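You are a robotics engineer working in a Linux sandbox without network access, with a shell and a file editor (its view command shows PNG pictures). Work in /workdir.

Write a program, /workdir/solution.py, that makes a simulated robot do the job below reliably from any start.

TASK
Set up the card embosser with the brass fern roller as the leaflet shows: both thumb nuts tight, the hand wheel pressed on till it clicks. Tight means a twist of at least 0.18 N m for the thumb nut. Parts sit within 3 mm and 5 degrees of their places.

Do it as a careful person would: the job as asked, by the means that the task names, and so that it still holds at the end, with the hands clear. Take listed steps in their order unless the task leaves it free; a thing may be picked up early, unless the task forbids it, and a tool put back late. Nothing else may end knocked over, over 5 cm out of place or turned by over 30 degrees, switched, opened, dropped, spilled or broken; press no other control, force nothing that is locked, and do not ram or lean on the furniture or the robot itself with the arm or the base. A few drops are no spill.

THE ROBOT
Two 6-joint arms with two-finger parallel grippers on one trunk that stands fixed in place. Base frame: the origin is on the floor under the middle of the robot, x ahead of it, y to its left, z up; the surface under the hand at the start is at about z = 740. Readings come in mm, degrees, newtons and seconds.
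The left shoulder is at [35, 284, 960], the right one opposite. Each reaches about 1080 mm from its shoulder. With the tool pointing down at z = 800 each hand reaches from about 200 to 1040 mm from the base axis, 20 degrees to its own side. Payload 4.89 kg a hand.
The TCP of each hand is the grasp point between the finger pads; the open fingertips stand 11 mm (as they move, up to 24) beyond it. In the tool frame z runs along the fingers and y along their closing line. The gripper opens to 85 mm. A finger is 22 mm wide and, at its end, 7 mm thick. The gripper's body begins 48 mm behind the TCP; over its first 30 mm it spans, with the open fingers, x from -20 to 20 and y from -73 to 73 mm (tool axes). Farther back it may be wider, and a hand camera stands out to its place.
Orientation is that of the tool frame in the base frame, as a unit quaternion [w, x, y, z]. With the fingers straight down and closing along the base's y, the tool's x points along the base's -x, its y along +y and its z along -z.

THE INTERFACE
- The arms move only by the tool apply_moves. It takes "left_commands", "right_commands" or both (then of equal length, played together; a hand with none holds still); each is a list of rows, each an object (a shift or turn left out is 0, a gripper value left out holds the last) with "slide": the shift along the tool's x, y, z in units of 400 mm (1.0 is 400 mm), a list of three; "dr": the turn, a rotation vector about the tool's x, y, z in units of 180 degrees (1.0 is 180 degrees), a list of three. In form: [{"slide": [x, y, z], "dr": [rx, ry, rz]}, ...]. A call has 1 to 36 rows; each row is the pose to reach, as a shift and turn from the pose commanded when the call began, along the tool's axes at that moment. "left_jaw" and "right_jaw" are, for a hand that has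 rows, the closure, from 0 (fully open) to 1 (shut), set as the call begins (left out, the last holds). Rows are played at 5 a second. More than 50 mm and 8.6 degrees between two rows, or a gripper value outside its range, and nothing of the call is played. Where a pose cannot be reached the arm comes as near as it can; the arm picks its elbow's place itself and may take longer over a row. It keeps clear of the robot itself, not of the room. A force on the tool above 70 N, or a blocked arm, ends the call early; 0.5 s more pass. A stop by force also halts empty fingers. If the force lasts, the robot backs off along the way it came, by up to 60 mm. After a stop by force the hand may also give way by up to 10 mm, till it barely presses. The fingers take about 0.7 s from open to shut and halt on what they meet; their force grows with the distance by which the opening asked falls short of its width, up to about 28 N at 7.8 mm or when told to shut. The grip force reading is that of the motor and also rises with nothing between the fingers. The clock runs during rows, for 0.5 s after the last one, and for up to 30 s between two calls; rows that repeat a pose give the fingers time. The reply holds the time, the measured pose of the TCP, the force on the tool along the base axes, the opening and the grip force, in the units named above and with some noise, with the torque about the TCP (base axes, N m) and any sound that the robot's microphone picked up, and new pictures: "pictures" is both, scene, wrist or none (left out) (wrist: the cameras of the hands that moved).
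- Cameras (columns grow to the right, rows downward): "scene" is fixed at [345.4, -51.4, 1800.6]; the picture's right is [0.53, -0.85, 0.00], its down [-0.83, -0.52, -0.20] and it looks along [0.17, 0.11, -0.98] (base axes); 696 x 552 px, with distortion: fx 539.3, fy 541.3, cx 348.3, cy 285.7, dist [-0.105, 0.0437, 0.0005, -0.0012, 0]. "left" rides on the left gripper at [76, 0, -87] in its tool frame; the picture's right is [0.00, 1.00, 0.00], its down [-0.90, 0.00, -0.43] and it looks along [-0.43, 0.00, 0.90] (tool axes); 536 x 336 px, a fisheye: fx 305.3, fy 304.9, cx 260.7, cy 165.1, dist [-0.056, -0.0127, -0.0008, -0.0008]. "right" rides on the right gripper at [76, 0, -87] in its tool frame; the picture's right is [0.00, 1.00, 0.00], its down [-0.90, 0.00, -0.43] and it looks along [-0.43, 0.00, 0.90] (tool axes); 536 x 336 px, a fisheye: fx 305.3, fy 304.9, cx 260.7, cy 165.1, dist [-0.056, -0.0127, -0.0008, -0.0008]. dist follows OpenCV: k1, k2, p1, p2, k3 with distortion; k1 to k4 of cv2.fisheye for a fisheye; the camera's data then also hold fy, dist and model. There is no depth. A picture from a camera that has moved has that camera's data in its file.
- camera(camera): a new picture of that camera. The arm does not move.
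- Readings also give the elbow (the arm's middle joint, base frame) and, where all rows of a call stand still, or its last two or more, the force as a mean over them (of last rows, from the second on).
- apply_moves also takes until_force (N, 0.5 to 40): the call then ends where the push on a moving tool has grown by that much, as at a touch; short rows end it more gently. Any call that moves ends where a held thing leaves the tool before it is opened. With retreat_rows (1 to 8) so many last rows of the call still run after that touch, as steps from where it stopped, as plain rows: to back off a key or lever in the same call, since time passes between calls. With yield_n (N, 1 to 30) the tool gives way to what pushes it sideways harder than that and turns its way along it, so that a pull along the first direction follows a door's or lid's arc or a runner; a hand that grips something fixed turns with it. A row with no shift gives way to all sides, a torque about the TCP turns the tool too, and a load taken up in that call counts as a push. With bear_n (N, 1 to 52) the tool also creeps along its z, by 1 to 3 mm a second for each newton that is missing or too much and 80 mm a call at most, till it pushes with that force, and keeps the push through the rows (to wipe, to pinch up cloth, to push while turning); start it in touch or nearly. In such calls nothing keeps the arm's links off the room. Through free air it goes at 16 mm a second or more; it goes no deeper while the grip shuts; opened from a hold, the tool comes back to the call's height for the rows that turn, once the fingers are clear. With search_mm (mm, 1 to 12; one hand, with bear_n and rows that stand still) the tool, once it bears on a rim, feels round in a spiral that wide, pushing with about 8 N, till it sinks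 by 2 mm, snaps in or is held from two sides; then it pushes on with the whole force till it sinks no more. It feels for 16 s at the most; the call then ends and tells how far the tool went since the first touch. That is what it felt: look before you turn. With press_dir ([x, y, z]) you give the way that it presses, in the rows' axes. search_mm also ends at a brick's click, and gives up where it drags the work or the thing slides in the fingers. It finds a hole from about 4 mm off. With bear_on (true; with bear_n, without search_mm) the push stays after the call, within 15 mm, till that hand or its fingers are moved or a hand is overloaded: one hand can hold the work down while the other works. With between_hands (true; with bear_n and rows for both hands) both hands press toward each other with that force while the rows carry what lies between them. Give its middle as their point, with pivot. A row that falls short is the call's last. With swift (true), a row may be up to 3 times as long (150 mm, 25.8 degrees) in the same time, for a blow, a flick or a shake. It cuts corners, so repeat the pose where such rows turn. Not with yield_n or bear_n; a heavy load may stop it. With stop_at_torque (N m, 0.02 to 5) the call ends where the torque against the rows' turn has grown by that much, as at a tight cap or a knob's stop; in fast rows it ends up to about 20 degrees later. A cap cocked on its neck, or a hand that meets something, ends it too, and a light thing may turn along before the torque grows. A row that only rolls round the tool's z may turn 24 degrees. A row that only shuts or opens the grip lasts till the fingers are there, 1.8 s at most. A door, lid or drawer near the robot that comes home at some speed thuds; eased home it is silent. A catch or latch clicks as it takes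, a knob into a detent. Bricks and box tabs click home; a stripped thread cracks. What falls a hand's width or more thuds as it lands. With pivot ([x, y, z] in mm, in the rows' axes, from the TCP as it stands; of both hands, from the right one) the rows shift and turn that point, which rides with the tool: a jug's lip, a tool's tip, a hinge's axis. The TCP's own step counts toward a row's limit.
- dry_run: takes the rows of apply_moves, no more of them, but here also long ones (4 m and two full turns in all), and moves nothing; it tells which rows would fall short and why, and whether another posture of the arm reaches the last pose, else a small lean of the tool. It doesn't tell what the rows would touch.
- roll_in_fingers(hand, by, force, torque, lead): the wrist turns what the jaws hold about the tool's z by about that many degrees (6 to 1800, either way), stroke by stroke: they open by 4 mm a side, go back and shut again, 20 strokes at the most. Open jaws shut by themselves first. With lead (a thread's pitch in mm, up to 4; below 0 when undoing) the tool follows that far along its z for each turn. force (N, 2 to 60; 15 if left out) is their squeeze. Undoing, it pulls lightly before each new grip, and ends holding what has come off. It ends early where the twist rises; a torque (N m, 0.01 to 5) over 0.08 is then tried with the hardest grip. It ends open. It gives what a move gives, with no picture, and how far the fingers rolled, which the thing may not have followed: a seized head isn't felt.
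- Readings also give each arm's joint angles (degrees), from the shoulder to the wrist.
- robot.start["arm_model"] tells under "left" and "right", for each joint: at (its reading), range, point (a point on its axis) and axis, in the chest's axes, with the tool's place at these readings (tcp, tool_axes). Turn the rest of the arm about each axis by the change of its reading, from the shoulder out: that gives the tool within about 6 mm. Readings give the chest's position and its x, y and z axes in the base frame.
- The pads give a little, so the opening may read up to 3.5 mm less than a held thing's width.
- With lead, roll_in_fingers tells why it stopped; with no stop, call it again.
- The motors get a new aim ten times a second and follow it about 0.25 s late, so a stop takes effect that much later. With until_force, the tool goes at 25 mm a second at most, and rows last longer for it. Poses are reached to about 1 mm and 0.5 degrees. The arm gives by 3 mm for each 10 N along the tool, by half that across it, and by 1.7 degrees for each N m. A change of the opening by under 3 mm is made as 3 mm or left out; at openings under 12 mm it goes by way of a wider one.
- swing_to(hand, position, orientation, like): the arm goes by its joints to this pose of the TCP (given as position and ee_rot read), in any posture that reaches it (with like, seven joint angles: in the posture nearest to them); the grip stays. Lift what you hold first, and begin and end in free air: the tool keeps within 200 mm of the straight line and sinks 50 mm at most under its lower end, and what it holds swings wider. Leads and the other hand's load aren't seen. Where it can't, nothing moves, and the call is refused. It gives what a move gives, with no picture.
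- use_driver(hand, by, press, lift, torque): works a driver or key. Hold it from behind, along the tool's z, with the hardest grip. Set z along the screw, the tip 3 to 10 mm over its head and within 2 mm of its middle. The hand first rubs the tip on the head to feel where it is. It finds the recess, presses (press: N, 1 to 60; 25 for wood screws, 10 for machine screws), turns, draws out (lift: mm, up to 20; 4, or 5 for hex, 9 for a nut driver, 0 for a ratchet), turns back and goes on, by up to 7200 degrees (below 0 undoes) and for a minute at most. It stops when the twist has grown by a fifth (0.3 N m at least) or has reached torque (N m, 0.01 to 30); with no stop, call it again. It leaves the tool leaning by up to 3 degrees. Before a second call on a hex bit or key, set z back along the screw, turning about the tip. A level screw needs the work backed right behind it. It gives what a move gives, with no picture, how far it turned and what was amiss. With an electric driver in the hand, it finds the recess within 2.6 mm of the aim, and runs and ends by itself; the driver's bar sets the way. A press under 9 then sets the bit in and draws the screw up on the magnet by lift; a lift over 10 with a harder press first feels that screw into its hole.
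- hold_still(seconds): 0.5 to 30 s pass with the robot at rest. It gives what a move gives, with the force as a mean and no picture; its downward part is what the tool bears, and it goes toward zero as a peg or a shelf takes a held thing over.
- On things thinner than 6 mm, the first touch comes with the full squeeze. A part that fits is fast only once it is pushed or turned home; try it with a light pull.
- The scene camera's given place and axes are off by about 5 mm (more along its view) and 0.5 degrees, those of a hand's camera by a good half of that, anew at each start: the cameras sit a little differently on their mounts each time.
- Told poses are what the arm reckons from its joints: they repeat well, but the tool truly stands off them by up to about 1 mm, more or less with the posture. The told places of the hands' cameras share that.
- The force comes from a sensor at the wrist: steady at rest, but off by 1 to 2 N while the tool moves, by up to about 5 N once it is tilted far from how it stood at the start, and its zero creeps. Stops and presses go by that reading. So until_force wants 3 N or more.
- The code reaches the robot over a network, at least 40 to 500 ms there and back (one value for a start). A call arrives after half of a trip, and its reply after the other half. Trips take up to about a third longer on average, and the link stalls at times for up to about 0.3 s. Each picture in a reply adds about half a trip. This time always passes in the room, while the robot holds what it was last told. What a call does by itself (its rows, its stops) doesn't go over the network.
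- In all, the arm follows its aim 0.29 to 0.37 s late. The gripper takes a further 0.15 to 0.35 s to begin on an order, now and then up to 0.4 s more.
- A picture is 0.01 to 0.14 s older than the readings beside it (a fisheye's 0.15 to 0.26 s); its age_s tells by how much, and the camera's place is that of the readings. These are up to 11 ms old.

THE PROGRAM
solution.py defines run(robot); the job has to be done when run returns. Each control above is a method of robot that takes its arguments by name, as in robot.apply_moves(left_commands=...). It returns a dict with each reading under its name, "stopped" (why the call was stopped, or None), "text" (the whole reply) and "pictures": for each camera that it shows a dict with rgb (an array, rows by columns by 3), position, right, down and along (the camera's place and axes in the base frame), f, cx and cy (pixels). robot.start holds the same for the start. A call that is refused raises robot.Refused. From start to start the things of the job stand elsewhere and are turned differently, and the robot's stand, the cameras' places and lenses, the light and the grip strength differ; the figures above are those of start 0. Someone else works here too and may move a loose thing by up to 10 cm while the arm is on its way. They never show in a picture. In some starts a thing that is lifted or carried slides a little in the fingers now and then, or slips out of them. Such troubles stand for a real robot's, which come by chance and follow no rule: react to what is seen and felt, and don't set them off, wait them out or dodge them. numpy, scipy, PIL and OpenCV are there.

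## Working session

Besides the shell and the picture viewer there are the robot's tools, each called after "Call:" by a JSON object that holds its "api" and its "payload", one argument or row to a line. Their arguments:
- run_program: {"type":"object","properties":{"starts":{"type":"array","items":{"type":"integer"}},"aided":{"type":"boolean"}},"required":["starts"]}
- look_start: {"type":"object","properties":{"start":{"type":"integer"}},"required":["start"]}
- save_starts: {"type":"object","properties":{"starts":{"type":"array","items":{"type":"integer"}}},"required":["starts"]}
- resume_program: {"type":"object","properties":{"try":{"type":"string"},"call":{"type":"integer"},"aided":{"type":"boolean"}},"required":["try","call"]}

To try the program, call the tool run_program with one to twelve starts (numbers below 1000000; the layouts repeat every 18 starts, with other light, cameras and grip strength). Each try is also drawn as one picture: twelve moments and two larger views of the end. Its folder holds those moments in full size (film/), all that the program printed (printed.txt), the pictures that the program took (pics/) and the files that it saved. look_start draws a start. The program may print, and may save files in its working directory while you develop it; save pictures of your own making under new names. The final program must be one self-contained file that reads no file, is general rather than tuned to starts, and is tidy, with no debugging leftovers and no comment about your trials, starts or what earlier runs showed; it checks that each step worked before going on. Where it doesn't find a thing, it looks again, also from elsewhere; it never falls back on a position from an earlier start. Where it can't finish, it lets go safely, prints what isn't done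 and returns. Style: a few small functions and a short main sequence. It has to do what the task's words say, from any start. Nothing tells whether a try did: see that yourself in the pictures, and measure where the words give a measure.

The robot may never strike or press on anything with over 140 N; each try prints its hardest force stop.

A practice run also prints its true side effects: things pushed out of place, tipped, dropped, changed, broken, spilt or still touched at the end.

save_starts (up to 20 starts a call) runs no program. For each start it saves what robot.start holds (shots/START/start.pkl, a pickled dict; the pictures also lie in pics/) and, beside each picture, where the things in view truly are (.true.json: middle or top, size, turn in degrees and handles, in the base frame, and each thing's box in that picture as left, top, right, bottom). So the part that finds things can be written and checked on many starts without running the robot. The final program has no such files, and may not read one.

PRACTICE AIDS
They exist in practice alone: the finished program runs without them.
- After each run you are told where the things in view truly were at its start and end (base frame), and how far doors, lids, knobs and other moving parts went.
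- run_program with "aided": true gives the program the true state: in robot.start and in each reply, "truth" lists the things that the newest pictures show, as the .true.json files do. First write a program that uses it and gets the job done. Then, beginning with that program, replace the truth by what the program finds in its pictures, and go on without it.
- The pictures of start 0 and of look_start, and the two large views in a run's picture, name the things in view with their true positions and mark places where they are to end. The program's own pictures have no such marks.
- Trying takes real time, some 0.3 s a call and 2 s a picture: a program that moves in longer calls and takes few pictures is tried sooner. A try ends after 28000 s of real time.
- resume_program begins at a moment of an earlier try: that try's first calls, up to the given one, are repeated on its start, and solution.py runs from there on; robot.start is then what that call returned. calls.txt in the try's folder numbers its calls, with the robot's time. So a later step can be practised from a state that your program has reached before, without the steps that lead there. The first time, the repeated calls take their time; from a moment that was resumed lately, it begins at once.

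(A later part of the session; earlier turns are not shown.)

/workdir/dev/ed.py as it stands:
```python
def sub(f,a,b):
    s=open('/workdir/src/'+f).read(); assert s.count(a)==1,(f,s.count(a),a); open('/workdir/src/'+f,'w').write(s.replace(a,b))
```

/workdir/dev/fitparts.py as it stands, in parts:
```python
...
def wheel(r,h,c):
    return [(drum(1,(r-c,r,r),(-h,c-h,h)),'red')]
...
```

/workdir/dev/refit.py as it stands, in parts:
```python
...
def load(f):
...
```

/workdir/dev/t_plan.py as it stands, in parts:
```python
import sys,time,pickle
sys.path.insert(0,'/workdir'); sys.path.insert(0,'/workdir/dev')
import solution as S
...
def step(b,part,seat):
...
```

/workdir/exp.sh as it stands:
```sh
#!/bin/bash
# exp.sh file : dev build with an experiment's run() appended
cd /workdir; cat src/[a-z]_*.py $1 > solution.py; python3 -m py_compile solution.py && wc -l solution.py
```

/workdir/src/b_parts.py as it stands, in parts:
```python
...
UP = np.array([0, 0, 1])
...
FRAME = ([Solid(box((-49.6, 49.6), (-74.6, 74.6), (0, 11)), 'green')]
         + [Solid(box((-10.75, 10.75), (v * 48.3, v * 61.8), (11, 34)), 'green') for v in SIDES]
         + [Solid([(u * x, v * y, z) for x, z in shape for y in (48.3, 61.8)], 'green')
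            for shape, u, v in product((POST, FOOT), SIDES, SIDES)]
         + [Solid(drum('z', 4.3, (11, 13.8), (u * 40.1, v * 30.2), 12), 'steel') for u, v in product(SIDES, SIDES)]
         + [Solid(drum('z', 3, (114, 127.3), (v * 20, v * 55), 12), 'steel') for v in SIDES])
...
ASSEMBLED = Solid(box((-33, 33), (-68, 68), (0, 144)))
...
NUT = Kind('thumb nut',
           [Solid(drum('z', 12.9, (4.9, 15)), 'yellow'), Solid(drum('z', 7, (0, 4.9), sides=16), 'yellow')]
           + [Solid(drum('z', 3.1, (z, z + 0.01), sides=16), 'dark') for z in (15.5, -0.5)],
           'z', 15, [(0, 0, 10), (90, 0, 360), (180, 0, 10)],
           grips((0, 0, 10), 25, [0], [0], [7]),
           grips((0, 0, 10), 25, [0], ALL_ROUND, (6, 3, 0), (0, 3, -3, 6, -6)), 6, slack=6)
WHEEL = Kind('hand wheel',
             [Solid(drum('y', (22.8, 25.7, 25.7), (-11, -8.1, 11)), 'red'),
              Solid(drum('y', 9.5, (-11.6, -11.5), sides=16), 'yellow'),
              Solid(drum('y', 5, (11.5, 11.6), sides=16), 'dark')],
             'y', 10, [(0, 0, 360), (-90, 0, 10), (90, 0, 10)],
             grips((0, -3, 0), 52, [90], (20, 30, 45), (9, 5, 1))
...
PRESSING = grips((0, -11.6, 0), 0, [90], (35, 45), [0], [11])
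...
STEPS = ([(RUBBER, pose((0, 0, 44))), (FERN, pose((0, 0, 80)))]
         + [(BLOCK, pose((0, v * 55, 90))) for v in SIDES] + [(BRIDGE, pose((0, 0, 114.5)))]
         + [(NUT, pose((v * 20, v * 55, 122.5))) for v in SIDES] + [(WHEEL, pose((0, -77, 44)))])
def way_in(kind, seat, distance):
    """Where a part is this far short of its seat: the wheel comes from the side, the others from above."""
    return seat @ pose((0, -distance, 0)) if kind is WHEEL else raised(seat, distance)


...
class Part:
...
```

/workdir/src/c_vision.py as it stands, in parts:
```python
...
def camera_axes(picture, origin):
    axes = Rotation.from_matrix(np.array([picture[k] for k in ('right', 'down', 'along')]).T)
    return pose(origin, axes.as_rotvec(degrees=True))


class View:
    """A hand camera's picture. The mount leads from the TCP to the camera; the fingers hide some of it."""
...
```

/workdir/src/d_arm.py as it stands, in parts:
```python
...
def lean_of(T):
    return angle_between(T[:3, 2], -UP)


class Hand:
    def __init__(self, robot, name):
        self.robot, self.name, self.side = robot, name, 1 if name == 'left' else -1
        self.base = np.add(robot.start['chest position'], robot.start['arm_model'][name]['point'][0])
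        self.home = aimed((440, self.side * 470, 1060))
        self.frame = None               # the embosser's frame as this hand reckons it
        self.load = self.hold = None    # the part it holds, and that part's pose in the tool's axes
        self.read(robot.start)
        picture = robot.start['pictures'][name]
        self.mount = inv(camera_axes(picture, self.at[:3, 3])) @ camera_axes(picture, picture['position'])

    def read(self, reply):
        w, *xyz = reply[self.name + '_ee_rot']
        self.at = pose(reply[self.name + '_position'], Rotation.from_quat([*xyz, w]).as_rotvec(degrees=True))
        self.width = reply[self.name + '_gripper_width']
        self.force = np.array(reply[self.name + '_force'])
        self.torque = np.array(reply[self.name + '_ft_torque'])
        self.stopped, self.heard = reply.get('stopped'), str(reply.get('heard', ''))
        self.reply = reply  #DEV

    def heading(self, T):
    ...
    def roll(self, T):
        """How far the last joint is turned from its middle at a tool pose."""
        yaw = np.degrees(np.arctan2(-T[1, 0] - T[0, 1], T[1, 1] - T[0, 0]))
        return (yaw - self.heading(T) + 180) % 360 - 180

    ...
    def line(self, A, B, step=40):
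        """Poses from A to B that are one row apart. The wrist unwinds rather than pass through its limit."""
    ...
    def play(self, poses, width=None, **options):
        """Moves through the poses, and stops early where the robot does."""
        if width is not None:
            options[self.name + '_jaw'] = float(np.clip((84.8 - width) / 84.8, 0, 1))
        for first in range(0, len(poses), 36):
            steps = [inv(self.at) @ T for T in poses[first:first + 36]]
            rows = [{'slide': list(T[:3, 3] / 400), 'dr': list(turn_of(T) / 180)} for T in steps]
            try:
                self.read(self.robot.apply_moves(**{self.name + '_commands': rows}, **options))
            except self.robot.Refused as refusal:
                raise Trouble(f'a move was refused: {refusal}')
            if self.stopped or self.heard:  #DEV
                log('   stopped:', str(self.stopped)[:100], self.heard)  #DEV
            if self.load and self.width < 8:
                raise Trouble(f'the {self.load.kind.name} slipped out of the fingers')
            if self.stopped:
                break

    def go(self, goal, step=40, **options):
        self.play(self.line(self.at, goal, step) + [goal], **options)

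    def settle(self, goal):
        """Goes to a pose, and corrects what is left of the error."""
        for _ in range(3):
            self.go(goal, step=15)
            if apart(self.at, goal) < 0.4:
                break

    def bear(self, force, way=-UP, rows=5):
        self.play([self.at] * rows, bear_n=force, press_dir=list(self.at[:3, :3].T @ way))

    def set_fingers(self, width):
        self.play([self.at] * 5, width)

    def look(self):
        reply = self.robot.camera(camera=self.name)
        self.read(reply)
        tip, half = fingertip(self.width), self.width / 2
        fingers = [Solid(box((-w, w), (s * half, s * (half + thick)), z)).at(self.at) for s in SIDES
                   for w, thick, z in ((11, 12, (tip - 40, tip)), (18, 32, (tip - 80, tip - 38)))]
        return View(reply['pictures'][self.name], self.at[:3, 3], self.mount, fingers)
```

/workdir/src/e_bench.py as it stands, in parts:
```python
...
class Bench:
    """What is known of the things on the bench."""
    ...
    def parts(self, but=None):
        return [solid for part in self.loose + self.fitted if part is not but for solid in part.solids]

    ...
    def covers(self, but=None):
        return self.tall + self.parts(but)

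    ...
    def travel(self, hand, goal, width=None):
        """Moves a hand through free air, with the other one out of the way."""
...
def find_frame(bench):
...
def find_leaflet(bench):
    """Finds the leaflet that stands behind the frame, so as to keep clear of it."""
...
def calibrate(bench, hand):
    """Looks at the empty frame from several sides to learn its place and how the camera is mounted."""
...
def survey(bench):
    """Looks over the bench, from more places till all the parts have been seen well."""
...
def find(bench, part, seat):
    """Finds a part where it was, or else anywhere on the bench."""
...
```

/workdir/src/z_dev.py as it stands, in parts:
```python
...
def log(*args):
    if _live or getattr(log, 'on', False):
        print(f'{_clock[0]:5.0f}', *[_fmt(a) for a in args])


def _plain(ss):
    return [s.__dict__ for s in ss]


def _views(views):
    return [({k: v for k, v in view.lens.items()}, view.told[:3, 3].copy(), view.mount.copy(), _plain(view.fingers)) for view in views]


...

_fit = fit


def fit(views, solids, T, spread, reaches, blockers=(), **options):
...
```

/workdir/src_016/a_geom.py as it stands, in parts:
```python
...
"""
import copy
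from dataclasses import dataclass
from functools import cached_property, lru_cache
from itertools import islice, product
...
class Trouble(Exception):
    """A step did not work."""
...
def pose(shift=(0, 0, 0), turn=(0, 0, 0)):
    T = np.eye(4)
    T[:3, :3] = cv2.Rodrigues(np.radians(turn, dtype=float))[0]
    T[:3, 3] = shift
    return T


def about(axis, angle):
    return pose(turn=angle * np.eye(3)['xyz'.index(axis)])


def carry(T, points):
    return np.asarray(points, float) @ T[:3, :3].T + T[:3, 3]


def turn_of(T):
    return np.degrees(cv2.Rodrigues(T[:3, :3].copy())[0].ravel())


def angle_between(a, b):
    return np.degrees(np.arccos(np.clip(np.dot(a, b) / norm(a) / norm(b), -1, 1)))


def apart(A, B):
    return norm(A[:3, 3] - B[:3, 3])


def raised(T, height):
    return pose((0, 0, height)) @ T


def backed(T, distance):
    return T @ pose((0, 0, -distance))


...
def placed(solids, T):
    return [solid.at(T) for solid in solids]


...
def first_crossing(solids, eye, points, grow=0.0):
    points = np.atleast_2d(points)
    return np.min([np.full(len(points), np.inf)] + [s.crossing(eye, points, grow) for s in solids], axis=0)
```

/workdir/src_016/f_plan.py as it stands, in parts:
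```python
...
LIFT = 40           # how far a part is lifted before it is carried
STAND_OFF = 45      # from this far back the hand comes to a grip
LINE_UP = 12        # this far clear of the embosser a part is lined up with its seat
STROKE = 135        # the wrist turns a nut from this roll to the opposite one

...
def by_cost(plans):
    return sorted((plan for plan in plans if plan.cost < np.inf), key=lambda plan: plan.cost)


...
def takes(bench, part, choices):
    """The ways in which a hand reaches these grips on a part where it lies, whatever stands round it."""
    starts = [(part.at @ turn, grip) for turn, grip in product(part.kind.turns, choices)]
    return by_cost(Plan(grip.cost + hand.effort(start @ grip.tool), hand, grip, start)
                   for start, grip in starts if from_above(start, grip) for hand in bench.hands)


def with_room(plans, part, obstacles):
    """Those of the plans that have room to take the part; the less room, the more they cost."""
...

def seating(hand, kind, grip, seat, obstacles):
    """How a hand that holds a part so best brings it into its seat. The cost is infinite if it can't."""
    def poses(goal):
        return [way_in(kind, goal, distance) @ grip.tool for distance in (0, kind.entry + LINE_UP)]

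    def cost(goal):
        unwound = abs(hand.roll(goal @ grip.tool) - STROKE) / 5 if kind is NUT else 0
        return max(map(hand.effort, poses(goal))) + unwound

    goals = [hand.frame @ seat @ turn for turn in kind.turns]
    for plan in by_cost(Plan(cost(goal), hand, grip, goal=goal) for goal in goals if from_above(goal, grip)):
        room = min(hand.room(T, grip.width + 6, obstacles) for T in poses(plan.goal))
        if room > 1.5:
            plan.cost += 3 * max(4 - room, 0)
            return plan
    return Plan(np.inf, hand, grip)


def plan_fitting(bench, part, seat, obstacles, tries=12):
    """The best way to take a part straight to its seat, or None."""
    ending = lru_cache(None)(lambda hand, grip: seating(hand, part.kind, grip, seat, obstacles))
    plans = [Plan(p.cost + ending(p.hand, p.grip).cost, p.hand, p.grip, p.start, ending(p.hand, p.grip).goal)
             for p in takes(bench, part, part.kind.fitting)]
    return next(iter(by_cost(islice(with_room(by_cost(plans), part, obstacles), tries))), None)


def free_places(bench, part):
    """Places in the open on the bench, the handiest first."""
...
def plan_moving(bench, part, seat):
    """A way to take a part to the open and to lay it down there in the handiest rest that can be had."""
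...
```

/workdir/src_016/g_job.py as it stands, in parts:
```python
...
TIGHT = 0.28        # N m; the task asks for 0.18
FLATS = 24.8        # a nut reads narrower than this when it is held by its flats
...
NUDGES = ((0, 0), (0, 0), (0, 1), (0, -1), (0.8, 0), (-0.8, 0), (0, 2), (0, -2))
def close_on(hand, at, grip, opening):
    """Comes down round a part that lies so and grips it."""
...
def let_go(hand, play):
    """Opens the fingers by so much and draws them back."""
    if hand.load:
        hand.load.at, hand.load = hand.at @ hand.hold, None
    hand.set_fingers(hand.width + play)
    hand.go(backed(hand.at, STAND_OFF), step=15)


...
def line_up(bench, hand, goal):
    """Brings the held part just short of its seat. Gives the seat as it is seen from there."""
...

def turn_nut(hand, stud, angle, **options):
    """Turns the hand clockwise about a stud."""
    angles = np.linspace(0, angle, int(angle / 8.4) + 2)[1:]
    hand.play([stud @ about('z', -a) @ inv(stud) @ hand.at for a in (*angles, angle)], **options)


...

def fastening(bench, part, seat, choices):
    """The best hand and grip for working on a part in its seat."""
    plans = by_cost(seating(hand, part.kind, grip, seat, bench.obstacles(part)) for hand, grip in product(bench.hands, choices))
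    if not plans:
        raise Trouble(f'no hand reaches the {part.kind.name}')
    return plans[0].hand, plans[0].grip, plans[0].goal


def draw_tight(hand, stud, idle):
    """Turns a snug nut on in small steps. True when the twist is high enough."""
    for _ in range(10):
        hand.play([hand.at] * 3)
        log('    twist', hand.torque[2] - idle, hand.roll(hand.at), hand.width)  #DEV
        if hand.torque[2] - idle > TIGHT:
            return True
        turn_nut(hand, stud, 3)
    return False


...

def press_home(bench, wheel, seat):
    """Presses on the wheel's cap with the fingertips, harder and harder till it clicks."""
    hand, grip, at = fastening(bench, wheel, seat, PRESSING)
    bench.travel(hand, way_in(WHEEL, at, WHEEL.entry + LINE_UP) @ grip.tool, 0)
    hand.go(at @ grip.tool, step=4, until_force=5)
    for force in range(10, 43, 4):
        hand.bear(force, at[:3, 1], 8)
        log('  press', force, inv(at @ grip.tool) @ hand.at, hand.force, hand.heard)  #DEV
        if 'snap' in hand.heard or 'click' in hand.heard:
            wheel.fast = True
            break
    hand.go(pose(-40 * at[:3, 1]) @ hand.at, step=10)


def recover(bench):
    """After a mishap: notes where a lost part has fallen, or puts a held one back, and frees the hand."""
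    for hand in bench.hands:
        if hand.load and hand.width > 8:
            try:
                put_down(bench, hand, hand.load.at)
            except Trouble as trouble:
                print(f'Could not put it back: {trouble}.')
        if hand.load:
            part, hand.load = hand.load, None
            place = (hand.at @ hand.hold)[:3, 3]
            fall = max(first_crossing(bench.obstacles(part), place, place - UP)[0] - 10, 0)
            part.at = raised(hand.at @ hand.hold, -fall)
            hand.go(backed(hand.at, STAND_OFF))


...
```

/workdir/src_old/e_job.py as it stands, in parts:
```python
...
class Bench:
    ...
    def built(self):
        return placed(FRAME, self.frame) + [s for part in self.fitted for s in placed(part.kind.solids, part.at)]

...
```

```bash
cd /workdir; python3 - <<'E'
import sys; sys.path.insert(0,'/workdir/dev')
from ed import sub
s=open('src/g_job.py').read()
a=s.index('def turn_nut'); b=s.index('def fastening')
s=s[:a]+'''def turn_about(hand, axis, angle, step, **options):
    """Turns the hand about the z axis of a pose."""
    angles = np.linspace(0, angle, int(abs(angle) / step) + 2)[1:]
    hand.play([axis @ about('z', a) @ inv(axis) @ hand.at for a in (*angles, angle)], **options)


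def threaded(hand, stud):
    """Turns the held nut onto its stud, and tries it with a light pull."""
    turn_about(hand, stud, UNWOUND - STROKE - hand.roll(hand.at), 8.4, bear_n=4, stop_at_torque=0.1)
    turned = hand.at
    hand.go(raised(turned, 4.5), step=1)
    log('  pulled', hand.at[2, 3] - turned[2, 3], hand.force, inv(stud) @ turned @ hand.hold)  #DEV
    if hand.at[2, 3] > turned[2, 3] + 2:
        return False
    hand.go(raised(hand.at, -3))
    return True


def feed(hand, seat, inward):
    """Moves the held part toward its seat for as long as light touches let it on. Gives the way that is left."""
    short = np.inf
    while True:
        hand.go(pose(1.5 * inward) @ seat @ inv(hand.hold), step=4, until_force=5)
        before, short = short, (seat - hand.at @ hand.hold)[:3, 3] @ inward
        log('  in', inv(seat) @ hand.at @ hand.hold, hand.force)  #DEV
        if short < hand.load.kind.slack + 2 or short > before - 1:
            return short


def insert(bench, hand, goal):
    """Brings the held part into its seat by sight and by feel, and lets go of it there."""
    kind = hand.load.kind
    inward = goal[:3, 3] - way_in(kind, goal, 1)[:3, 3]
    for x, y in NUDGES:
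        seat = pose((x, 0, y) if kind is WHEEL else (x, y, 0)) @ line_up(bench, hand, goal)
        hand.settle(way_in(kind, seat, kind.entry + 2) @ inv(hand.hold))
        log('  lined up', inv(seat) @ hand.at @ hand.hold, hand.force)  #DEV
        short = feed(hand, seat, inward)
        if short < kind.slack + 2 and (kind is not NUT or threaded(hand, seat)):
            return let_go(hand, 7)
        hand.go(pose(-inward * (kind.entry + LINE_UP - short)) @ hand.at, step=15)
    raise Trouble(f'the {kind.name} does not go into its seat')


'''+s[b:]
a=s.index('def draw_tight'); b=s.index('def press_home')
s=s[:a]+'''def draw_tight(hand, idle):
    """Turns a snug nut on in small steps till the pads ride off its flats. Gives the twist that it bore."""
    twists, peak = [0], 0
    while len(twists) < 20 and hand.roll(hand.at) > -163 and (peak < TIGHT or hand.width < FLATS and peak < 2 * TIGHT):
        turn_about(hand, hand.at, 4, 8)
        twists.append(hand.torque[2] - idle)
        peak = np.mean(sorted(twists)[-2:])
        log('    twist', twists[-1], hand.roll(hand.at), hand.width)  #DEV
    return peak


def tighten(bench, nut, seat):
    """Screws a nut down stroke by stroke. Between strokes the fingers pass over the bridge's handle."""
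    hand, grip, at = fastening(bench, nut, seat, NUT.fitting)
    bench.travel(hand, backed(at @ grip.tool, 25), 31)
    for _ in range(10):
        idle = hand.torque[2]
        close_on(hand, raised(at, 1), grip, 31)
        turn_about(hand, hand.at, hand.roll(hand.at) + STROKE - UNWOUND, 22.6, stop_at_torque=0.1)
        log('  stroke', hand.roll(hand.at), inv(at @ grip.tool)[:3] @ hand.at[:, 3], hand.force, hand.torque, hand.width)  #DEV
        nut.fast = bool(hand.stopped) and draw_tight(hand, idle) >= TIGHT
        let_go(hand, 31, 25)
        if nut.fast:
            return
        turn_about(hand, hand.at, (hand.roll(hand.at) - UNWOUND + 35) // 45 * 45, 22.6)
        at = at @ about('z', hand.roll(hand.at) - hand.roll(at @ grip.tool))
    raise Trouble('the thumb nut does not get tight')


'''+s[b:]
a=s.index('def recover'); 
s=s[:a]+'''def recover(bench):
    """After a mishap: puts a held part down, or notes where a lost one has fallen, and frees the hand."""
    for hand in bench.hands:
        part = hand.load
        if part and hand.width > 8:
            for place in [part.at] + [pose(place - part.at[:3, 3]) @ part.at for place in free_places(bench, part)]:
                ...
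'''
open('/tmp/x.py','w').write(s)
E
sed -n '/^def recover/,$p' src/g_job.py | head -5
```

```text
def recover(bench):
    """After a mishap: notes where a lost part has fallen, or puts a held one back, and frees the hand."""
    for hand in bench.hands:
        if hand.load and hand.width > 8:
            try:
```

```bash
cd /workdir; cat > src/g_job.py <<'E'


# ---------------------------------------------------------------- handling the parts

TIGHT = 0.21        # N m; the task asks for 0.18
FLATS = 24.8        # a nut reads narrower than this when it is held by its flats
# Where a part is tried, in turn, from the place that the pictures give for its seat.
NUDGES = ((0, 0), (0, 0), (0, 1), (0, -1), (0.8, 0), (-0.8, 0), (0, 2), (0, -2))


def let_go(hand, opening, distance=STAND_OFF):
    """Opens the fingers so wide and draws them back."""
    if hand.load:
        hand.load.at, hand.load = hand.at @ hand.hold, None
    hand.play([hand.at] * 3 + hand.line(hand.at, backed(hand.at, distance), 15), opening)


def close_on(hand, at, grip, opening):
    """Comes down round a part that lies so and grips it."""
    tool = at @ grip.tool
    above = backed(tool, 22)
    hand.play(hand.line(hand.at, above) + hand.line(above, tool, 6) + [tool], until_force=8)
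    if apart(hand.at, tool) < 2.5:
        hand.play([hand.at] * 3, 0)
        log('  gripped', inv(tool) @ hand.at, hand.width, hand.reply[hand.name + '_grasp_force'], hand.force)  #DEV
        if abs(hand.width - grip.width) < 3:
            return
    let_go(hand, opening)
    raise Trouble('the fingers did not close on the part')


def onto_flats(hand, at, grip):
    """Grips a nut anew, turned a little, till the pads lie on two of its flats. Gives the nut's pose."""
    way = -1 if hand.roll(hand.at) * at[2, 2] > 0 else 1
    for _ in range(2):
        if hand.width < FLATS:
            break
        turn = 22.5 - np.degrees(np.arccos(min(hand.width / 26.05, 1)))
        at, way = at @ about('z', way * turn), way if turn > 11 else -way
        let_go(hand, grip.opening, 22)
        close_on(hand, at, grip, grip.opening)
    return at


def take(bench, part, plan):
    """Takes a last look at a part, grips it and lifts it."""
    hand, grip = plan.hand, plan.grip
    bench.travel(hand, backed(plan.start @ grip.tool, STAND_OFF), grip.opening)
    at, score = fit([hand.look()], part.kind.solids, plan.start, (2, 2, 0.05, 0, 0, 0.5), (8, 4, 2), bench.covers(part))
    log('take', hand.name, part.kind.name, score, inv(plan.start) @ at, 'tool', at @ grip.tool, lean_of(at @ grip.tool))  #DEV
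    if score < part.score / 2 or apart(at, plan.start) > 5:
        raise Trouble(f'the {part.kind.name} is no longer where it was')
    close_on(hand, at, grip, grip.opening)
    part.at = onto_flats(hand, at, grip) if part.kind is NUT and abs(at[2, 2]) > 0.9 else at
    miss = inv(hand.at) @ part.at @ grip.tool
    hand.load, hand.hold = part, pose(miss[:3, 3] * (1, 0, 1), turn_of(miss) * (0, 1, 0)) @ inv(grip.tool)
    hand.go(raised(hand.at, LIFT), step=15)


def check_hold(hand, view):
    """Measures how the part sits in the fingers, in case it has slid."""
    part, held = hand.load, hand.at @ hand.hold
    axes = pose(carry(held, part.kind.body).mean(0), turn_of(hand.at))
    level, tilted = (fit([view], part.kind.solids, held, (2, 0.3, 2, 0, tilt, 0), (12, 6, 3, 2), axes=axes) for tilt in (0, 6))
    at, score = tilted if tilted[1] > level[1] + 0.1 else level
    log('  hold', level[1], inv(axes) @ level[0] @ inv(held) @ axes, tilted[1], inv(axes) @ tilted[0] @ inv(held) @ axes)  #DEV
    if score > 0.25:
        hand.hold = inv(hand.at) @ at


def lower(hand, depth):
    """Lowers the held part till it touches, and lets go of it."""
    hand.go(raised(hand.at, -depth), step=5, until_force=4)
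    log('  set down', hand.at @ hand.hold, hand.force)  #DEV
    let_go(hand, hand.width + 12)


def put_down(bench, hand, place):
    bench.travel(hand, raised(place, 25) @ inv(hand.hold))
    check_hold(hand, hand.look())
    hand.go(raised(place, 12) @ inv(hand.hold))
    lower(hand, 16)


def line_up(bench, hand, goal):
    """Brings the held part just short of its seat. Gives the seat as it is seen from there."""
    part = hand.load
    bench.travel(hand, way_in(part.kind, goal, part.kind.entry + LINE_UP) @ inv(hand.hold))
    view = hand.look()
    check_hold(hand, view)
    blockers = placed(part.kind.solids, hand.at @ hand.hold) + bench.parts(part)
    frame, score = fit([view], FRAME, hand.frame, (0.2, 0.2, 0, 0, 0, 0.05), (3, 2), blockers)
    log('  frame here', score, inv(hand.frame) @ frame)  #DEV
    return frame @ inv(hand.frame) @ goal


def turn_about(hand, axes, angle, step, **options):
    """Turns the hand about the z of the given axes."""
    angles = np.linspace(0, angle, int(abs(angle) / step) + 2)[1:]
    hand.play([axes @ about('z', a) @ inv(axes) @ hand.at for a in (*angles, angle)], **options)


def threaded(hand, stud):
    """Turns the held nut onto its stud, and tries it with a light pull."""
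    turn_about(hand, stud, WOUND - hand.roll(hand.at), 8.4, bear_n=4, stop_at_torque=0.1)
    turned = hand.at
    hand.go(raised(turned, 4.5), step=1)
    log('  pulled', hand.at[2, 3] - turned[2, 3], hand.force, inv(stud) @ turned @ hand.hold)  #DEV
    if hand.at[2, 3] > turned[2, 3] + 2:
        return False
    hand.go(raised(hand.at, -3))
    return True


def feed(hand, seat, inward):
    """Moves the held part toward its seat for as long as light touches let it on. Gives the way that is left."""
    short = np.inf
    while True:
        hand.go(pose(1.5 * inward) @ seat @ inv(hand.hold), step=4, until_force=5)
        before, short = short, (seat - hand.at @ hand.hold)[:3, 3] @ inward
        log('  in', inv(seat) @ hand.at @ hand.hold, hand.force)  #DEV
        if short < hand.load.kind.slack + 2 or short > before - 1:
            return short


def insert(bench, hand, goal):
    """Brings the held part into its seat by sight and by feel, and lets go of it there."""
    kind = hand.load.kind
    inward = goal[:3, 3] - way_in(kind, goal, 1)[:3, 3]
    for x, y in NUDGES:
        seat = pose((x, 0, y) if kind is WHEEL else (x, y, 0)) @ line_up(bench, hand, goal)
        hand.settle(way_in(kind, seat, kind.entry + 2) @ inv(hand.hold))
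        log('  lined up', inv(seat) @ hand.at @ hand.hold, hand.force)  #DEV
        short = feed(hand, seat, inward)
        if short < kind.slack + 2 and (kind is not NUT or threaded(hand, seat)):
            return let_go(hand, hand.width + 7)
        hand.go(pose(-inward * (kind.entry + LINE_UP - short)) @ hand.at, step=15)
    raise Trouble(f'the {kind.name} does not go into its seat')


def fastening(bench, part, seat, choices):
    """The best hand and grip for working on a part in its seat."""
    plans = by_cost(seating(hand, part.kind, grip, seat, bench.obstacles(part)) for hand, grip in product(bench.hands, choices))
    if not plans:
        raise Trouble(f'no hand reaches the {part.kind.name}')
    return plans[0].hand, plans[0].grip, plans[0].goal


def draw_tight(hand, idle):
    """Turns a snug nut on in small steps till the pads ride off its flats. Gives the twist that it bore."""
    twists, peak = [0], 0
    while len(twists) < 20 and hand.roll(hand.at) > WOUND - 43 and (peak < TIGHT or hand.width < FLATS):
        turn_about(hand, hand.at, 4, 8)
        twists.append(hand.torque[2] - idle)
        peak = np.mean(sorted(twists)[-2:])
        log('    twist', twists[-1], hand.roll(hand.at), hand.width)  #DEV
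    return peak


def tighten(bench, nut, seat):
    """Screws a nut down stroke by stroke. Between strokes the fingers pass over the bridge's handle."""
    hand, grip, at = fastening(bench, nut, seat, NUT.fitting)
    bench.travel(hand, backed(at @ grip.tool, 25), 31)
    for _ in range(10):
        idle = hand.torque[2]
        close_on(hand, raised(at, 1), grip, 31)
        turn_about(hand, hand.at, hand.roll(hand.at) - WOUND, 22.6, stop_at_torque=0.1)
        log('  stroke', hand.roll(hand.at), inv(at @ grip.tool)[:3] @ hand.at[:, 3], hand.force, hand.torque, hand.width)  #DEV
        nut.fast = bool(hand.stopped) and draw_tight(hand, idle) >= TIGHT
        let_go(hand, 31, 25)
        if nut.fast:
            return
        turn_about(hand, hand.at, -((UNWOUND + 10 - hand.roll(hand.at)) // 45 * 45), 22.6)
        at = at @ about('z', hand.roll(hand.at) - hand.roll(at @ grip.tool))
    raise Trouble('the thumb nut does not get tight')


def press_home(bench, wheel, seat):
    """Presses on the wheel's cap with the fingertips, harder and harder till it clicks."""
    hand, grip, at = fastening(bench, wheel, seat, PRESSING)
    bench.travel(hand, way_in(WHEEL, at, WHEEL.entry + LINE_UP) @ grip.tool, 0)
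    hand.go(at @ grip.tool, step=4, until_force=5)
    for force in range(10, 43, 4):
        hand.bear(force, at[:3, 1], 8)
        log('  press', force, inv(at @ grip.tool) @ hand.at, hand.force, hand.heard)  #DEV
        if 'snap' in hand.heard or 'click' in hand.heard:
            wheel.fast = True
            break
    hand.go(pose(-40 * at[:3, 1]) @ hand.at, step=10)


def recover(bench):
    """After a mishap: puts a held part back or down, and reckons where a lost one has fallen."""
    for hand in bench.hands:
        with suppress(Trouble):
            if hand.load:
                put_down(bench, hand, hand.load.at)
        with suppress(Trouble):
            if hand.load:
                lower(hand, 180)
        if hand.lost:
            part, hand.lost = hand.lost, None
            fall = first_crossing(bench.obstacles(part), part.middle, part.middle - UP)[0]
            part.at = raised(part.at, -max(fall - 10, 0))
            let_go(hand, 30, 30)


# ---------------------------------------------------------------- the job

def persist(bench, step, part, seat):
    """Finds a part and works on it, again and again till the step says that it is done."""
    mishaps = 0
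    for _ in range(30):
        try:
            find(bench, part, seat)
            if step(bench, part, seat):
                return
        except Trouble as trouble:
            print(f'Trying again: {trouble}.')
            recover(bench)
            mishaps += 1
            if mishaps == 10:
                break
    raise Trouble(f'the {part.kind.name} could not be fitted')


def move_clear(bench, part, seat):
    """Lays a part in the open if the embosser, once built, would bar the way to it."""
    if not hemmed_in(bench, part):
        return True
    plan = plan_moving(bench, part, seat)
    take(bench, part, plan)
    put_down(bench, plan.hand, plan.goal)


def in_seat(bench, part, seat):
    kind, goal = part.kind, bench.frame @ seat
    axis = 'xyz'.index(kind.axis)
    off = min(apart(part.at, way_in(kind, goal, short)) for short in np.linspace(0, 0 if part.fast else kind.slack, 7))
    log('in seat?', off, angle_between(part.at[:3, axis], goal[:3, axis]), inv(goal) @ part.at)  #DEV
    return off < 3 and angle_between(part.at[:3, axis], goal[:3, axis]) < 5


def fit_part(bench, part, seat):
    """Takes a part one move nearer to being in its seat, and fast where it has to be. True if it is so already."""
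    fasten = {NUT: tighten, WHEEL: press_home}.get(part.kind)
    if not in_seat(bench, part, seat):
        part.fast = False
        fitting = plan_fitting(bench, part, seat, bench.obstacles(part))
        plan = fitting or plan_moving(bench, part, seat)
        take(bench, part, plan)
        (insert if fitting else put_down)(bench, plan.hand, plan.goal)
    elif fasten and not part.fast:
        fasten(bench, part, seat)
    else:
        return True


def prepare(bench):
    find_frame(bench)
    find_leaflet(bench)
    for hand in bench.hands[::-1]:
        calibrate(bench, hand)
    survey(bench)
    dump(bench)  #DEV


def assemble(bench):
    for part in bench.loose:
        if hemmed_in(bench, part):
            persist(bench, move_clear, part, dict(STEPS)[part.kind])
    for kind, seat in STEPS:
        place = bench.frame @ seat
        part = min((p for p in bench.loose if p.kind is kind), key=lambda p: apart(p.at, place), default=Part(kind, place))
        persist(bench, fit_part, part, seat)
        bench.loose = [p for p in bench.loose if p is not part]
        bench.fitted.append(Part(kind, place))


def run(robot):
    bench = Bench(robot)
    try:
        prepare(bench)
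        assemble(bench)
        print('The embosser is set up.')
    except Trouble as trouble:
        print(f'Stopped: {trouble}. Not fitted:', ', '.join(kind.name for kind, _ in STEPS[len(bench.fitted):]))
    for hand in bench.hands:
        with suppress(Trouble):
            bench.travel(hand, hand.home)
E
python3 - <<'E'
import sys; sys.path.insert(0,'/workdir/dev')
from ed import sub
sub('a_geom.py','import copy\n','import copy\nfrom contextlib import suppress\n')
sub('d_arm.py','''            if self.load and self.width < 8:
                raise Trouble(f'the {self.load.kind.name} slipped out of the fingers')
''','''            if self.load and (self.width < 8 or 'left the tool' in str(self.stopped)):
                self.lost, self.load = self.load, None
                self.lost.at = self.at @ self.hold
                raise Trouble(f'the {self.lost.kind.name} slipped out of the fingers')
''')
sub('d_arm.py','''        self.read(robot.start)
''','''        self.lost = None                # a part that has just slipped out
        self.read(robot.start)
''')
sub('d_arm.py','''    def set_fingers(self, width):
        self.play([self.at] * 5, width)

''','')
sub('f_plan.py',"STROKE = 135        # the wrist turns a nut from this roll to the opposite one","UNWOUND, WOUND = 145, -120      # a stroke on a nut takes the wrist from one of these rolls to the other")
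sub('f_plan.py',"grip.tool) - STROKE) / 5","grip.tool) - UNWOUND) / 5")
sub('f_plan.py','''def seating(''','''def hemmed_in(bench, part):
    """Whether no hand could take a part where it lies, were the embosser built."""
    obstacles = bench.fixed + [ASSEMBLED.at(bench.frame)]
    return not any(with_room(takes(bench, part, part.kind.moving), part, obstacles))


def seating(''')
sub('z_dev.py','''_fit = fit
''','''def dump(bench):
    if _live:
        _pickle.dump(dict(frame=bench.frame, frames=[h.frame for h in bench.hands], mounts=[h.mount for h in bench.hands], tall=_plain(bench.tall), fixed=_plain(bench.fixed),
                          loose=[(p.kind.name, p.at, p.score) for p in bench.loose], looks=_looks), open('bench.pkl', 'wb'))
        for p in bench.loose:
            log('part', p.kind.name, p.score, p.at, p.middle)


_looks, _look = [], Hand.look


def _noted(self):
    view = _look(self)
    if len(_looks) < 24:
        _looks.append((self.name, _sys._getframe(2).f_code.co_name, _views([view])[0]))
    return view


Hand.look = _noted
_fit = fit
''')
E
cat > dev/exp3.py <<'E'


def run(robot):
    bench = Bench(robot)
    prepare(bench)
    log('hemmed', [p.kind.name for p in bench.loose if hemmed_in(bench, p)])
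E
./exp.sh dev/exp3.py
```

```text
1389 solution.py
```

Call:
{"api": "run_program", "payload": {
  "starts": [59,60,61,62]
}}

```text
start 59: the program crashed; ended at 6 s after 3 calls; force stops 0; side effects: none; picture: runs/018_start59/film.png
truly, at the start (base frame, mm): rubber roller middle [735.0, 183.0, 772.0], turned 30.0 degrees; fern roller middle [793.0, 226.0, 772.0], turned 30.0 degrees; pressure block middle [703.0, -423.0, 752.0], turned 111.0 degrees; pressure block middle [784.0, -272.0, 752.0], turned 140.0 degrees; bridge plate middle [875.0, -359.0, 755.0], turned -83.0 degrees; thumb nut middle [900.0, -59.0, 747.0], turned -7.0 degrees; thumb nut middle [700.0, -173.0, 747.0], turned -54.0 degrees; hand wheel middle [1052.0, -341.0, 772.0], turned 176.0 degrees; roller cradle middle [794.0, 227.0, 757.0], turned -60.0 degrees; ribbed roller middle [855.0, 263.0, 772.0], turned 30.0 degrees
truly, at the end (base frame, mm): rubber roller middle [735.0, 183.0, 772.0], turned 30.0 degrees; fern roller middle [793.0, 226.0, 772.0], turned 30.0 degrees; pressure block middle [703.0, -423.0, 752.0], turned 111.0 degrees; pressure block middle [784.0, -272.0, 752.0], turned 140.0 degrees; bridge plate middle [875.0, -359.0, 755.0], turned -83.0 degrees; thumb nut middle [900.0, -59.0, 747.0], turned -7.0 degrees; thumb nut middle [700.0, -173.0, 747.0], turned -54.0 degrees; hand wheel middle [1052.0, -341.0, 772.0], turned 176.0 degrees; gift tray middle [705.0, 520.0, 760.0], turned -90.0 degrees
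Traceback (most recent call last):
  File "solution.py", line 1388, in run
    prepare(bench)
    ~~~~~~~^^^^^^^
  File "solution.py", line 1265, in prepare
    find_frame(bench)
    ~~~~~~~~~~^^^^^^^
  File "solution.py", line 743, in find_frame
    view = bench.look_from(bench.hands[1], aimed((x, y, 1110), lean=-12))
  File "solution.py", line 730, in look_from
    return hand.look()
           ~~~~~~~~~^^
  File "solution.py", line 1360, in _noted
    view = _look(self)
  File "solution.py", line 685, in look
    self.read(reply)
    ~~~~~~~~~^^^^^^^
  File "solution.py", line 1319, in _timed
    _read(self, reply)
    ~~~~~^^^^^^^^^^^^^
  File "solution.py", line 573, in read
    w, *xyz = reply[self.name + '_ee_rot']
              ~~~~~^^^^^^^^^^^^^^^^^^^^^^^
KeyError: 'right_ee_rot'

start 60: the program crashed; ended at 6 s after 3 calls; force stops 0; side effects: none; picture: runs/018_start60/film.png
truly, at the start (base frame, mm): rubber roller middle [766.0, 432.0, 772.0], turned 5.0 degrees; fern roller middle [837.0, 447.0, 772.0], turned 5.0 degrees; pressure block middle [799.0, -269.0, 752.0], turned 29.0 degrees; pressure block middle [1052.0, -126.0, 752.0], turned -174.0 degrees; bridge plate middle [734.0, -66.0, 755.0], turned -129.0 degrees; thumb nut middle [775.0, 213.0, 747.0], turned 82.0 degrees; thumb nut middle [866.0, -208.0, 747.0], turned -52.0 degrees; hand wheel middle [900.0, -116.0, 772.0], turned 167.0 degrees
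truly, at the end (base frame, mm): rubber roller middle [766.0, 432.0, 772.0], turned 5.0 degrees; fern roller middle [837.0, 447.0, 772.0], turned 5.0 degrees; pressure block middle [799.0, -269.0, 752.0], turned 29.0 degrees; pressure block middle [1052.0, -126.0, 752.0], turned -174.0 degrees; bridge plate middle [734.0, -66.0, 755.0], turned -129.0 degrees; thumb nut middle [775.0, 213.0, 747.0], turned 82.0 degrees; thumb nut middle [866.0, -208.0, 747.0], turned -52.0 degrees; hand wheel middle [900.0, -116.0, 772.0], turned 167.0 degrees
Traceback (most recent call last):
  File "solution.py", line 1388, in run
    prepare(bench)
    ~~~~~~~^^^^^^^
  File "solution.py", line 1265, in prepare
    find_frame(bench)
    ~~~~~~~~~~^^^^^^^
  File "solution.py", line 743, in find_frame
    view = bench.look_from(bench.hands[1], aimed((x, y, 1110), lean=-12))
  File "solution.py", line 730, in look_from
    return hand.look()
           ~~~~~~~~~^^
  File "solution.py", line 1360, in _noted
    view = _look(self)
  File "solution.py", line 685, in look
    self.read(reply)
    ~~~~~~~~~^^^^^^^
  File "solution.py", line 1319, in _timed
    _read(self, reply)
    ~~~~~^^^^^^^^^^^^^
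  File "solution.py", line 573, in read
    w, *xyz = reply[self.name + '_ee_rot']
              ~~~~~^^^^^^^^^^^^^^^^^^^^^^^
KeyError: 'right_ee_rot'

start 61: the program crashed; ended at 7 s after 3 calls; force stops 0; side effects: none; picture: runs/018_start61/film.png
truly, at the start (base frame, mm): rubber roller middle [546.0, 323.0, 772.0], turned -7.0 degrees; fern roller middle [619.0, 322.0, 772.0], turned -7.0 degrees; pressure block middle [617.0, -410.0, 752.0], turned -92.0 degrees; pressure block middle [709.0, -179.0, 752.0], turned 44.0 degrees; bridge plate middle [893.0, -405.0, 755.0], turned -174.0 degrees; thumb nut middle [781.0, -370.0, 747.0], turned -39.0 degrees; thumb nut middle [661.0, -277.0, 747.0], turned -147.0 degrees; hand wheel middle [939.0, -231.0, 772.0], turned 178.0 degrees; ribbed roller middle [690.0, 314.0, 772.0], turned -7.0 degrees; roller cradle middle [620.0, 322.0, 757.0], turned -97.0 degrees; embosser leaflet middle [867.0, 28.0, 873.0], turned -92.0 degrees
truly, at the end (base frame, mm): rubber roller middle [546.0, 323.0, 772.0], turned -7.0 degrees; fern roller middle [619.0, 322.0, 772.0], turned -7.0 degrees; pressure block middle [617.0, -410.0, 752.0], turned -92.0 degrees; pressure block middle [709.0, -179.0, 752.0], turned 44.0 degrees; bridge plate middle [893.0, -405.0, 755.0], turned -174.0 degrees; thumb nut middle [781.0, -370.0, 747.0], turned -39.0 degrees; thumb nut middle [661.0, -277.0, 747.0], turned -147.0 degrees; gift tray middle [555.0, 570.0, 760.0], turned -90.0 degrees; embosser leaflet middle [867.0, 28.0, 873.0], turned -92.0 degrees; roller cradle middle [620.0, 322.0, 757.0], turned -97.0 degrees; ribbed roller middle [690.0, 314.0, 772.0], turned -7.0 degrees; orange sock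 middle [544.0, 779.0, 746.0], its own corners (two of the hem, then the upper outer ends) [[442.0, 883.0, 747.0], [504.0, 726.0, 747.0], [678.0, 706.0, 748.0], [681.0, 763.0, 749.0]], the middle of its top edge [522.0, 797.0, 743.0], 100% lying open
Traceback (most recent call last):
  File "solution.py", line 1388, in run
    prepare(bench)
    ~~~~~~~^^^^^^^
  File "solution.py", line 1265, in prepare
    find_frame(bench)
    ~~~~~~~~~~^^^^^^^
  File "solution.py", line 743, in find_frame
    view = bench.look_from(bench.hands[1], aimed((x, y, 1110), lean=-12))
  File "solution.py", line 730, in look_from
    return hand.look()
           ~~~~~~~~~^^
  File "solution.py", line 1360, in _noted
    view = _look(self)
  File "solution.py", line 685, in look
    self.read(reply)
    ~~~~~~~~~^^^^^^^
  File "solution.py", line 1319, in _timed
    _read(self, reply)
    ~~~~~^^^^^^^^^^^^^
  File "solution.py", line 573, in read
    w, *xyz = reply[self.name + '_ee_rot']
              ~~~~~^^^^^^^^^^^^^^^^^^^^^^^
KeyError: 'right_ee_rot'

start 62: the program crashed; ended at 7 s after 3 calls; force stops 0; side effects: none; picture: runs/018_start62/film.png
truly, at the start (base frame, mm): rubber roller middle [733.0, 333.0, 772.0], turned -2.0 degrees; fern roller middle [805.0, 340.0, 772.0], turned -2.0 degrees; pressure block middle [682.0, -117.0, 752.0], turned -172.0 degrees; pressure block middle [764.0, -328.0, 752.0], turned 9.0 degrees; bridge plate middle [771.0, -218.0, 755.0], turned -98.0 degrees; thumb nut middle [955.0, -424.0, 747.0], turned -139.0 degrees; thumb nut middle [871.0, -368.0, 747.0], turned -11.0 degrees; hand wheel middle [1029.0, -285.0, 772.0], turned -168.0 degrees
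truly, at the end (base frame, mm): rubber roller middle [733.0, 333.0, 772.0], turned -2.0 degrees; fern roller middle [805.0, 340.0, 772.0], turned -2.0 degrees; pressure block middle [682.0, -117.0, 752.0], turned -172.0 degrees; pressure block middle [764.0, -328.0, 752.0], turned 9.0 degrees; bridge plate middle [771.0, -218.0, 755.0], turned -98.0 degrees; thumb nut middle [955.0, -424.0, 747.0], turned -139.0 degrees; thumb nut middle [871.0, -368.0, 747.0], turned -11.0 degrees; hand wheel middle [1029.0, -285.0, 772.0], turned -168.0 degrees; gift tray middle [655.0, 570.0, 760.0], turned -90.0 degrees
Traceback (most recent call last):
  File "solution.py", line 1388, in run
    prepare(bench)
    ~~~~~~~^^^^^^^
  File "solution.py", line 1265, in prepare
    find_frame(bench)
    ~~~~~~~~~~^^^^^^^
  File "solution.py", line 743, in find_frame
    view = bench.look_from(bench.hands[1], aimed((x, y, 1110), lean=-12))
  File "solution.py", line 730, in look_from
    return hand.look()
           ~~~~~~~~~^^
  File "solution.py", line 1360, in _noted
    view = _look(self)
  File "solution.py", line 685, in look
    self.read(reply)
    ~~~~~~~~~^^^^^^^
  File "solution.py", line 1319, in _timed
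    _read(self, reply)
    ~~~~~^^^^^^^^^^^^^
  File "solution.py", line 573, in read
    w, *xyz = reply[self.name + '_ee_rot']
              ~~~~~^^^^^^^^^^^^^^^^^^^^^^^
KeyError: 'right_ee_rot'
```

```bash
cd /workdir; python3 - <<'E'
import sys; sys.path.insert(0,'/workdir/dev')
from ed import sub
sub('d_arm.py','''        reply = self.robot.camera(camera=self.name)
        self.read(reply)
''','''        self.play([self.at], pictures='wrist')
''')
sub('d_arm.py',"View(reply['pictures'][self.name], self.at[:3, 3]","View(self.picture, self.at[:3, 3]")
sub('d_arm.py','''        picture = robot.start['pictures'][name]
        self.mount = inv(camera_axes(picture, self.at[:3, 3])) @ camera_axes(picture, picture['position'])
''','''        self.mount = inv(camera_axes(self.picture, self.at[:3, 3])) @ camera_axes(self.picture, self.picture['position'])
''')
sub('d_arm.py','''        self.reply = reply  #DEV
''','''        self.picture = reply.get('pictures', {}).get(self.name)
        self.reply = reply  #DEV
''')
E
./exp.sh dev/exp3.py
```

```text
1388 solution.py
```

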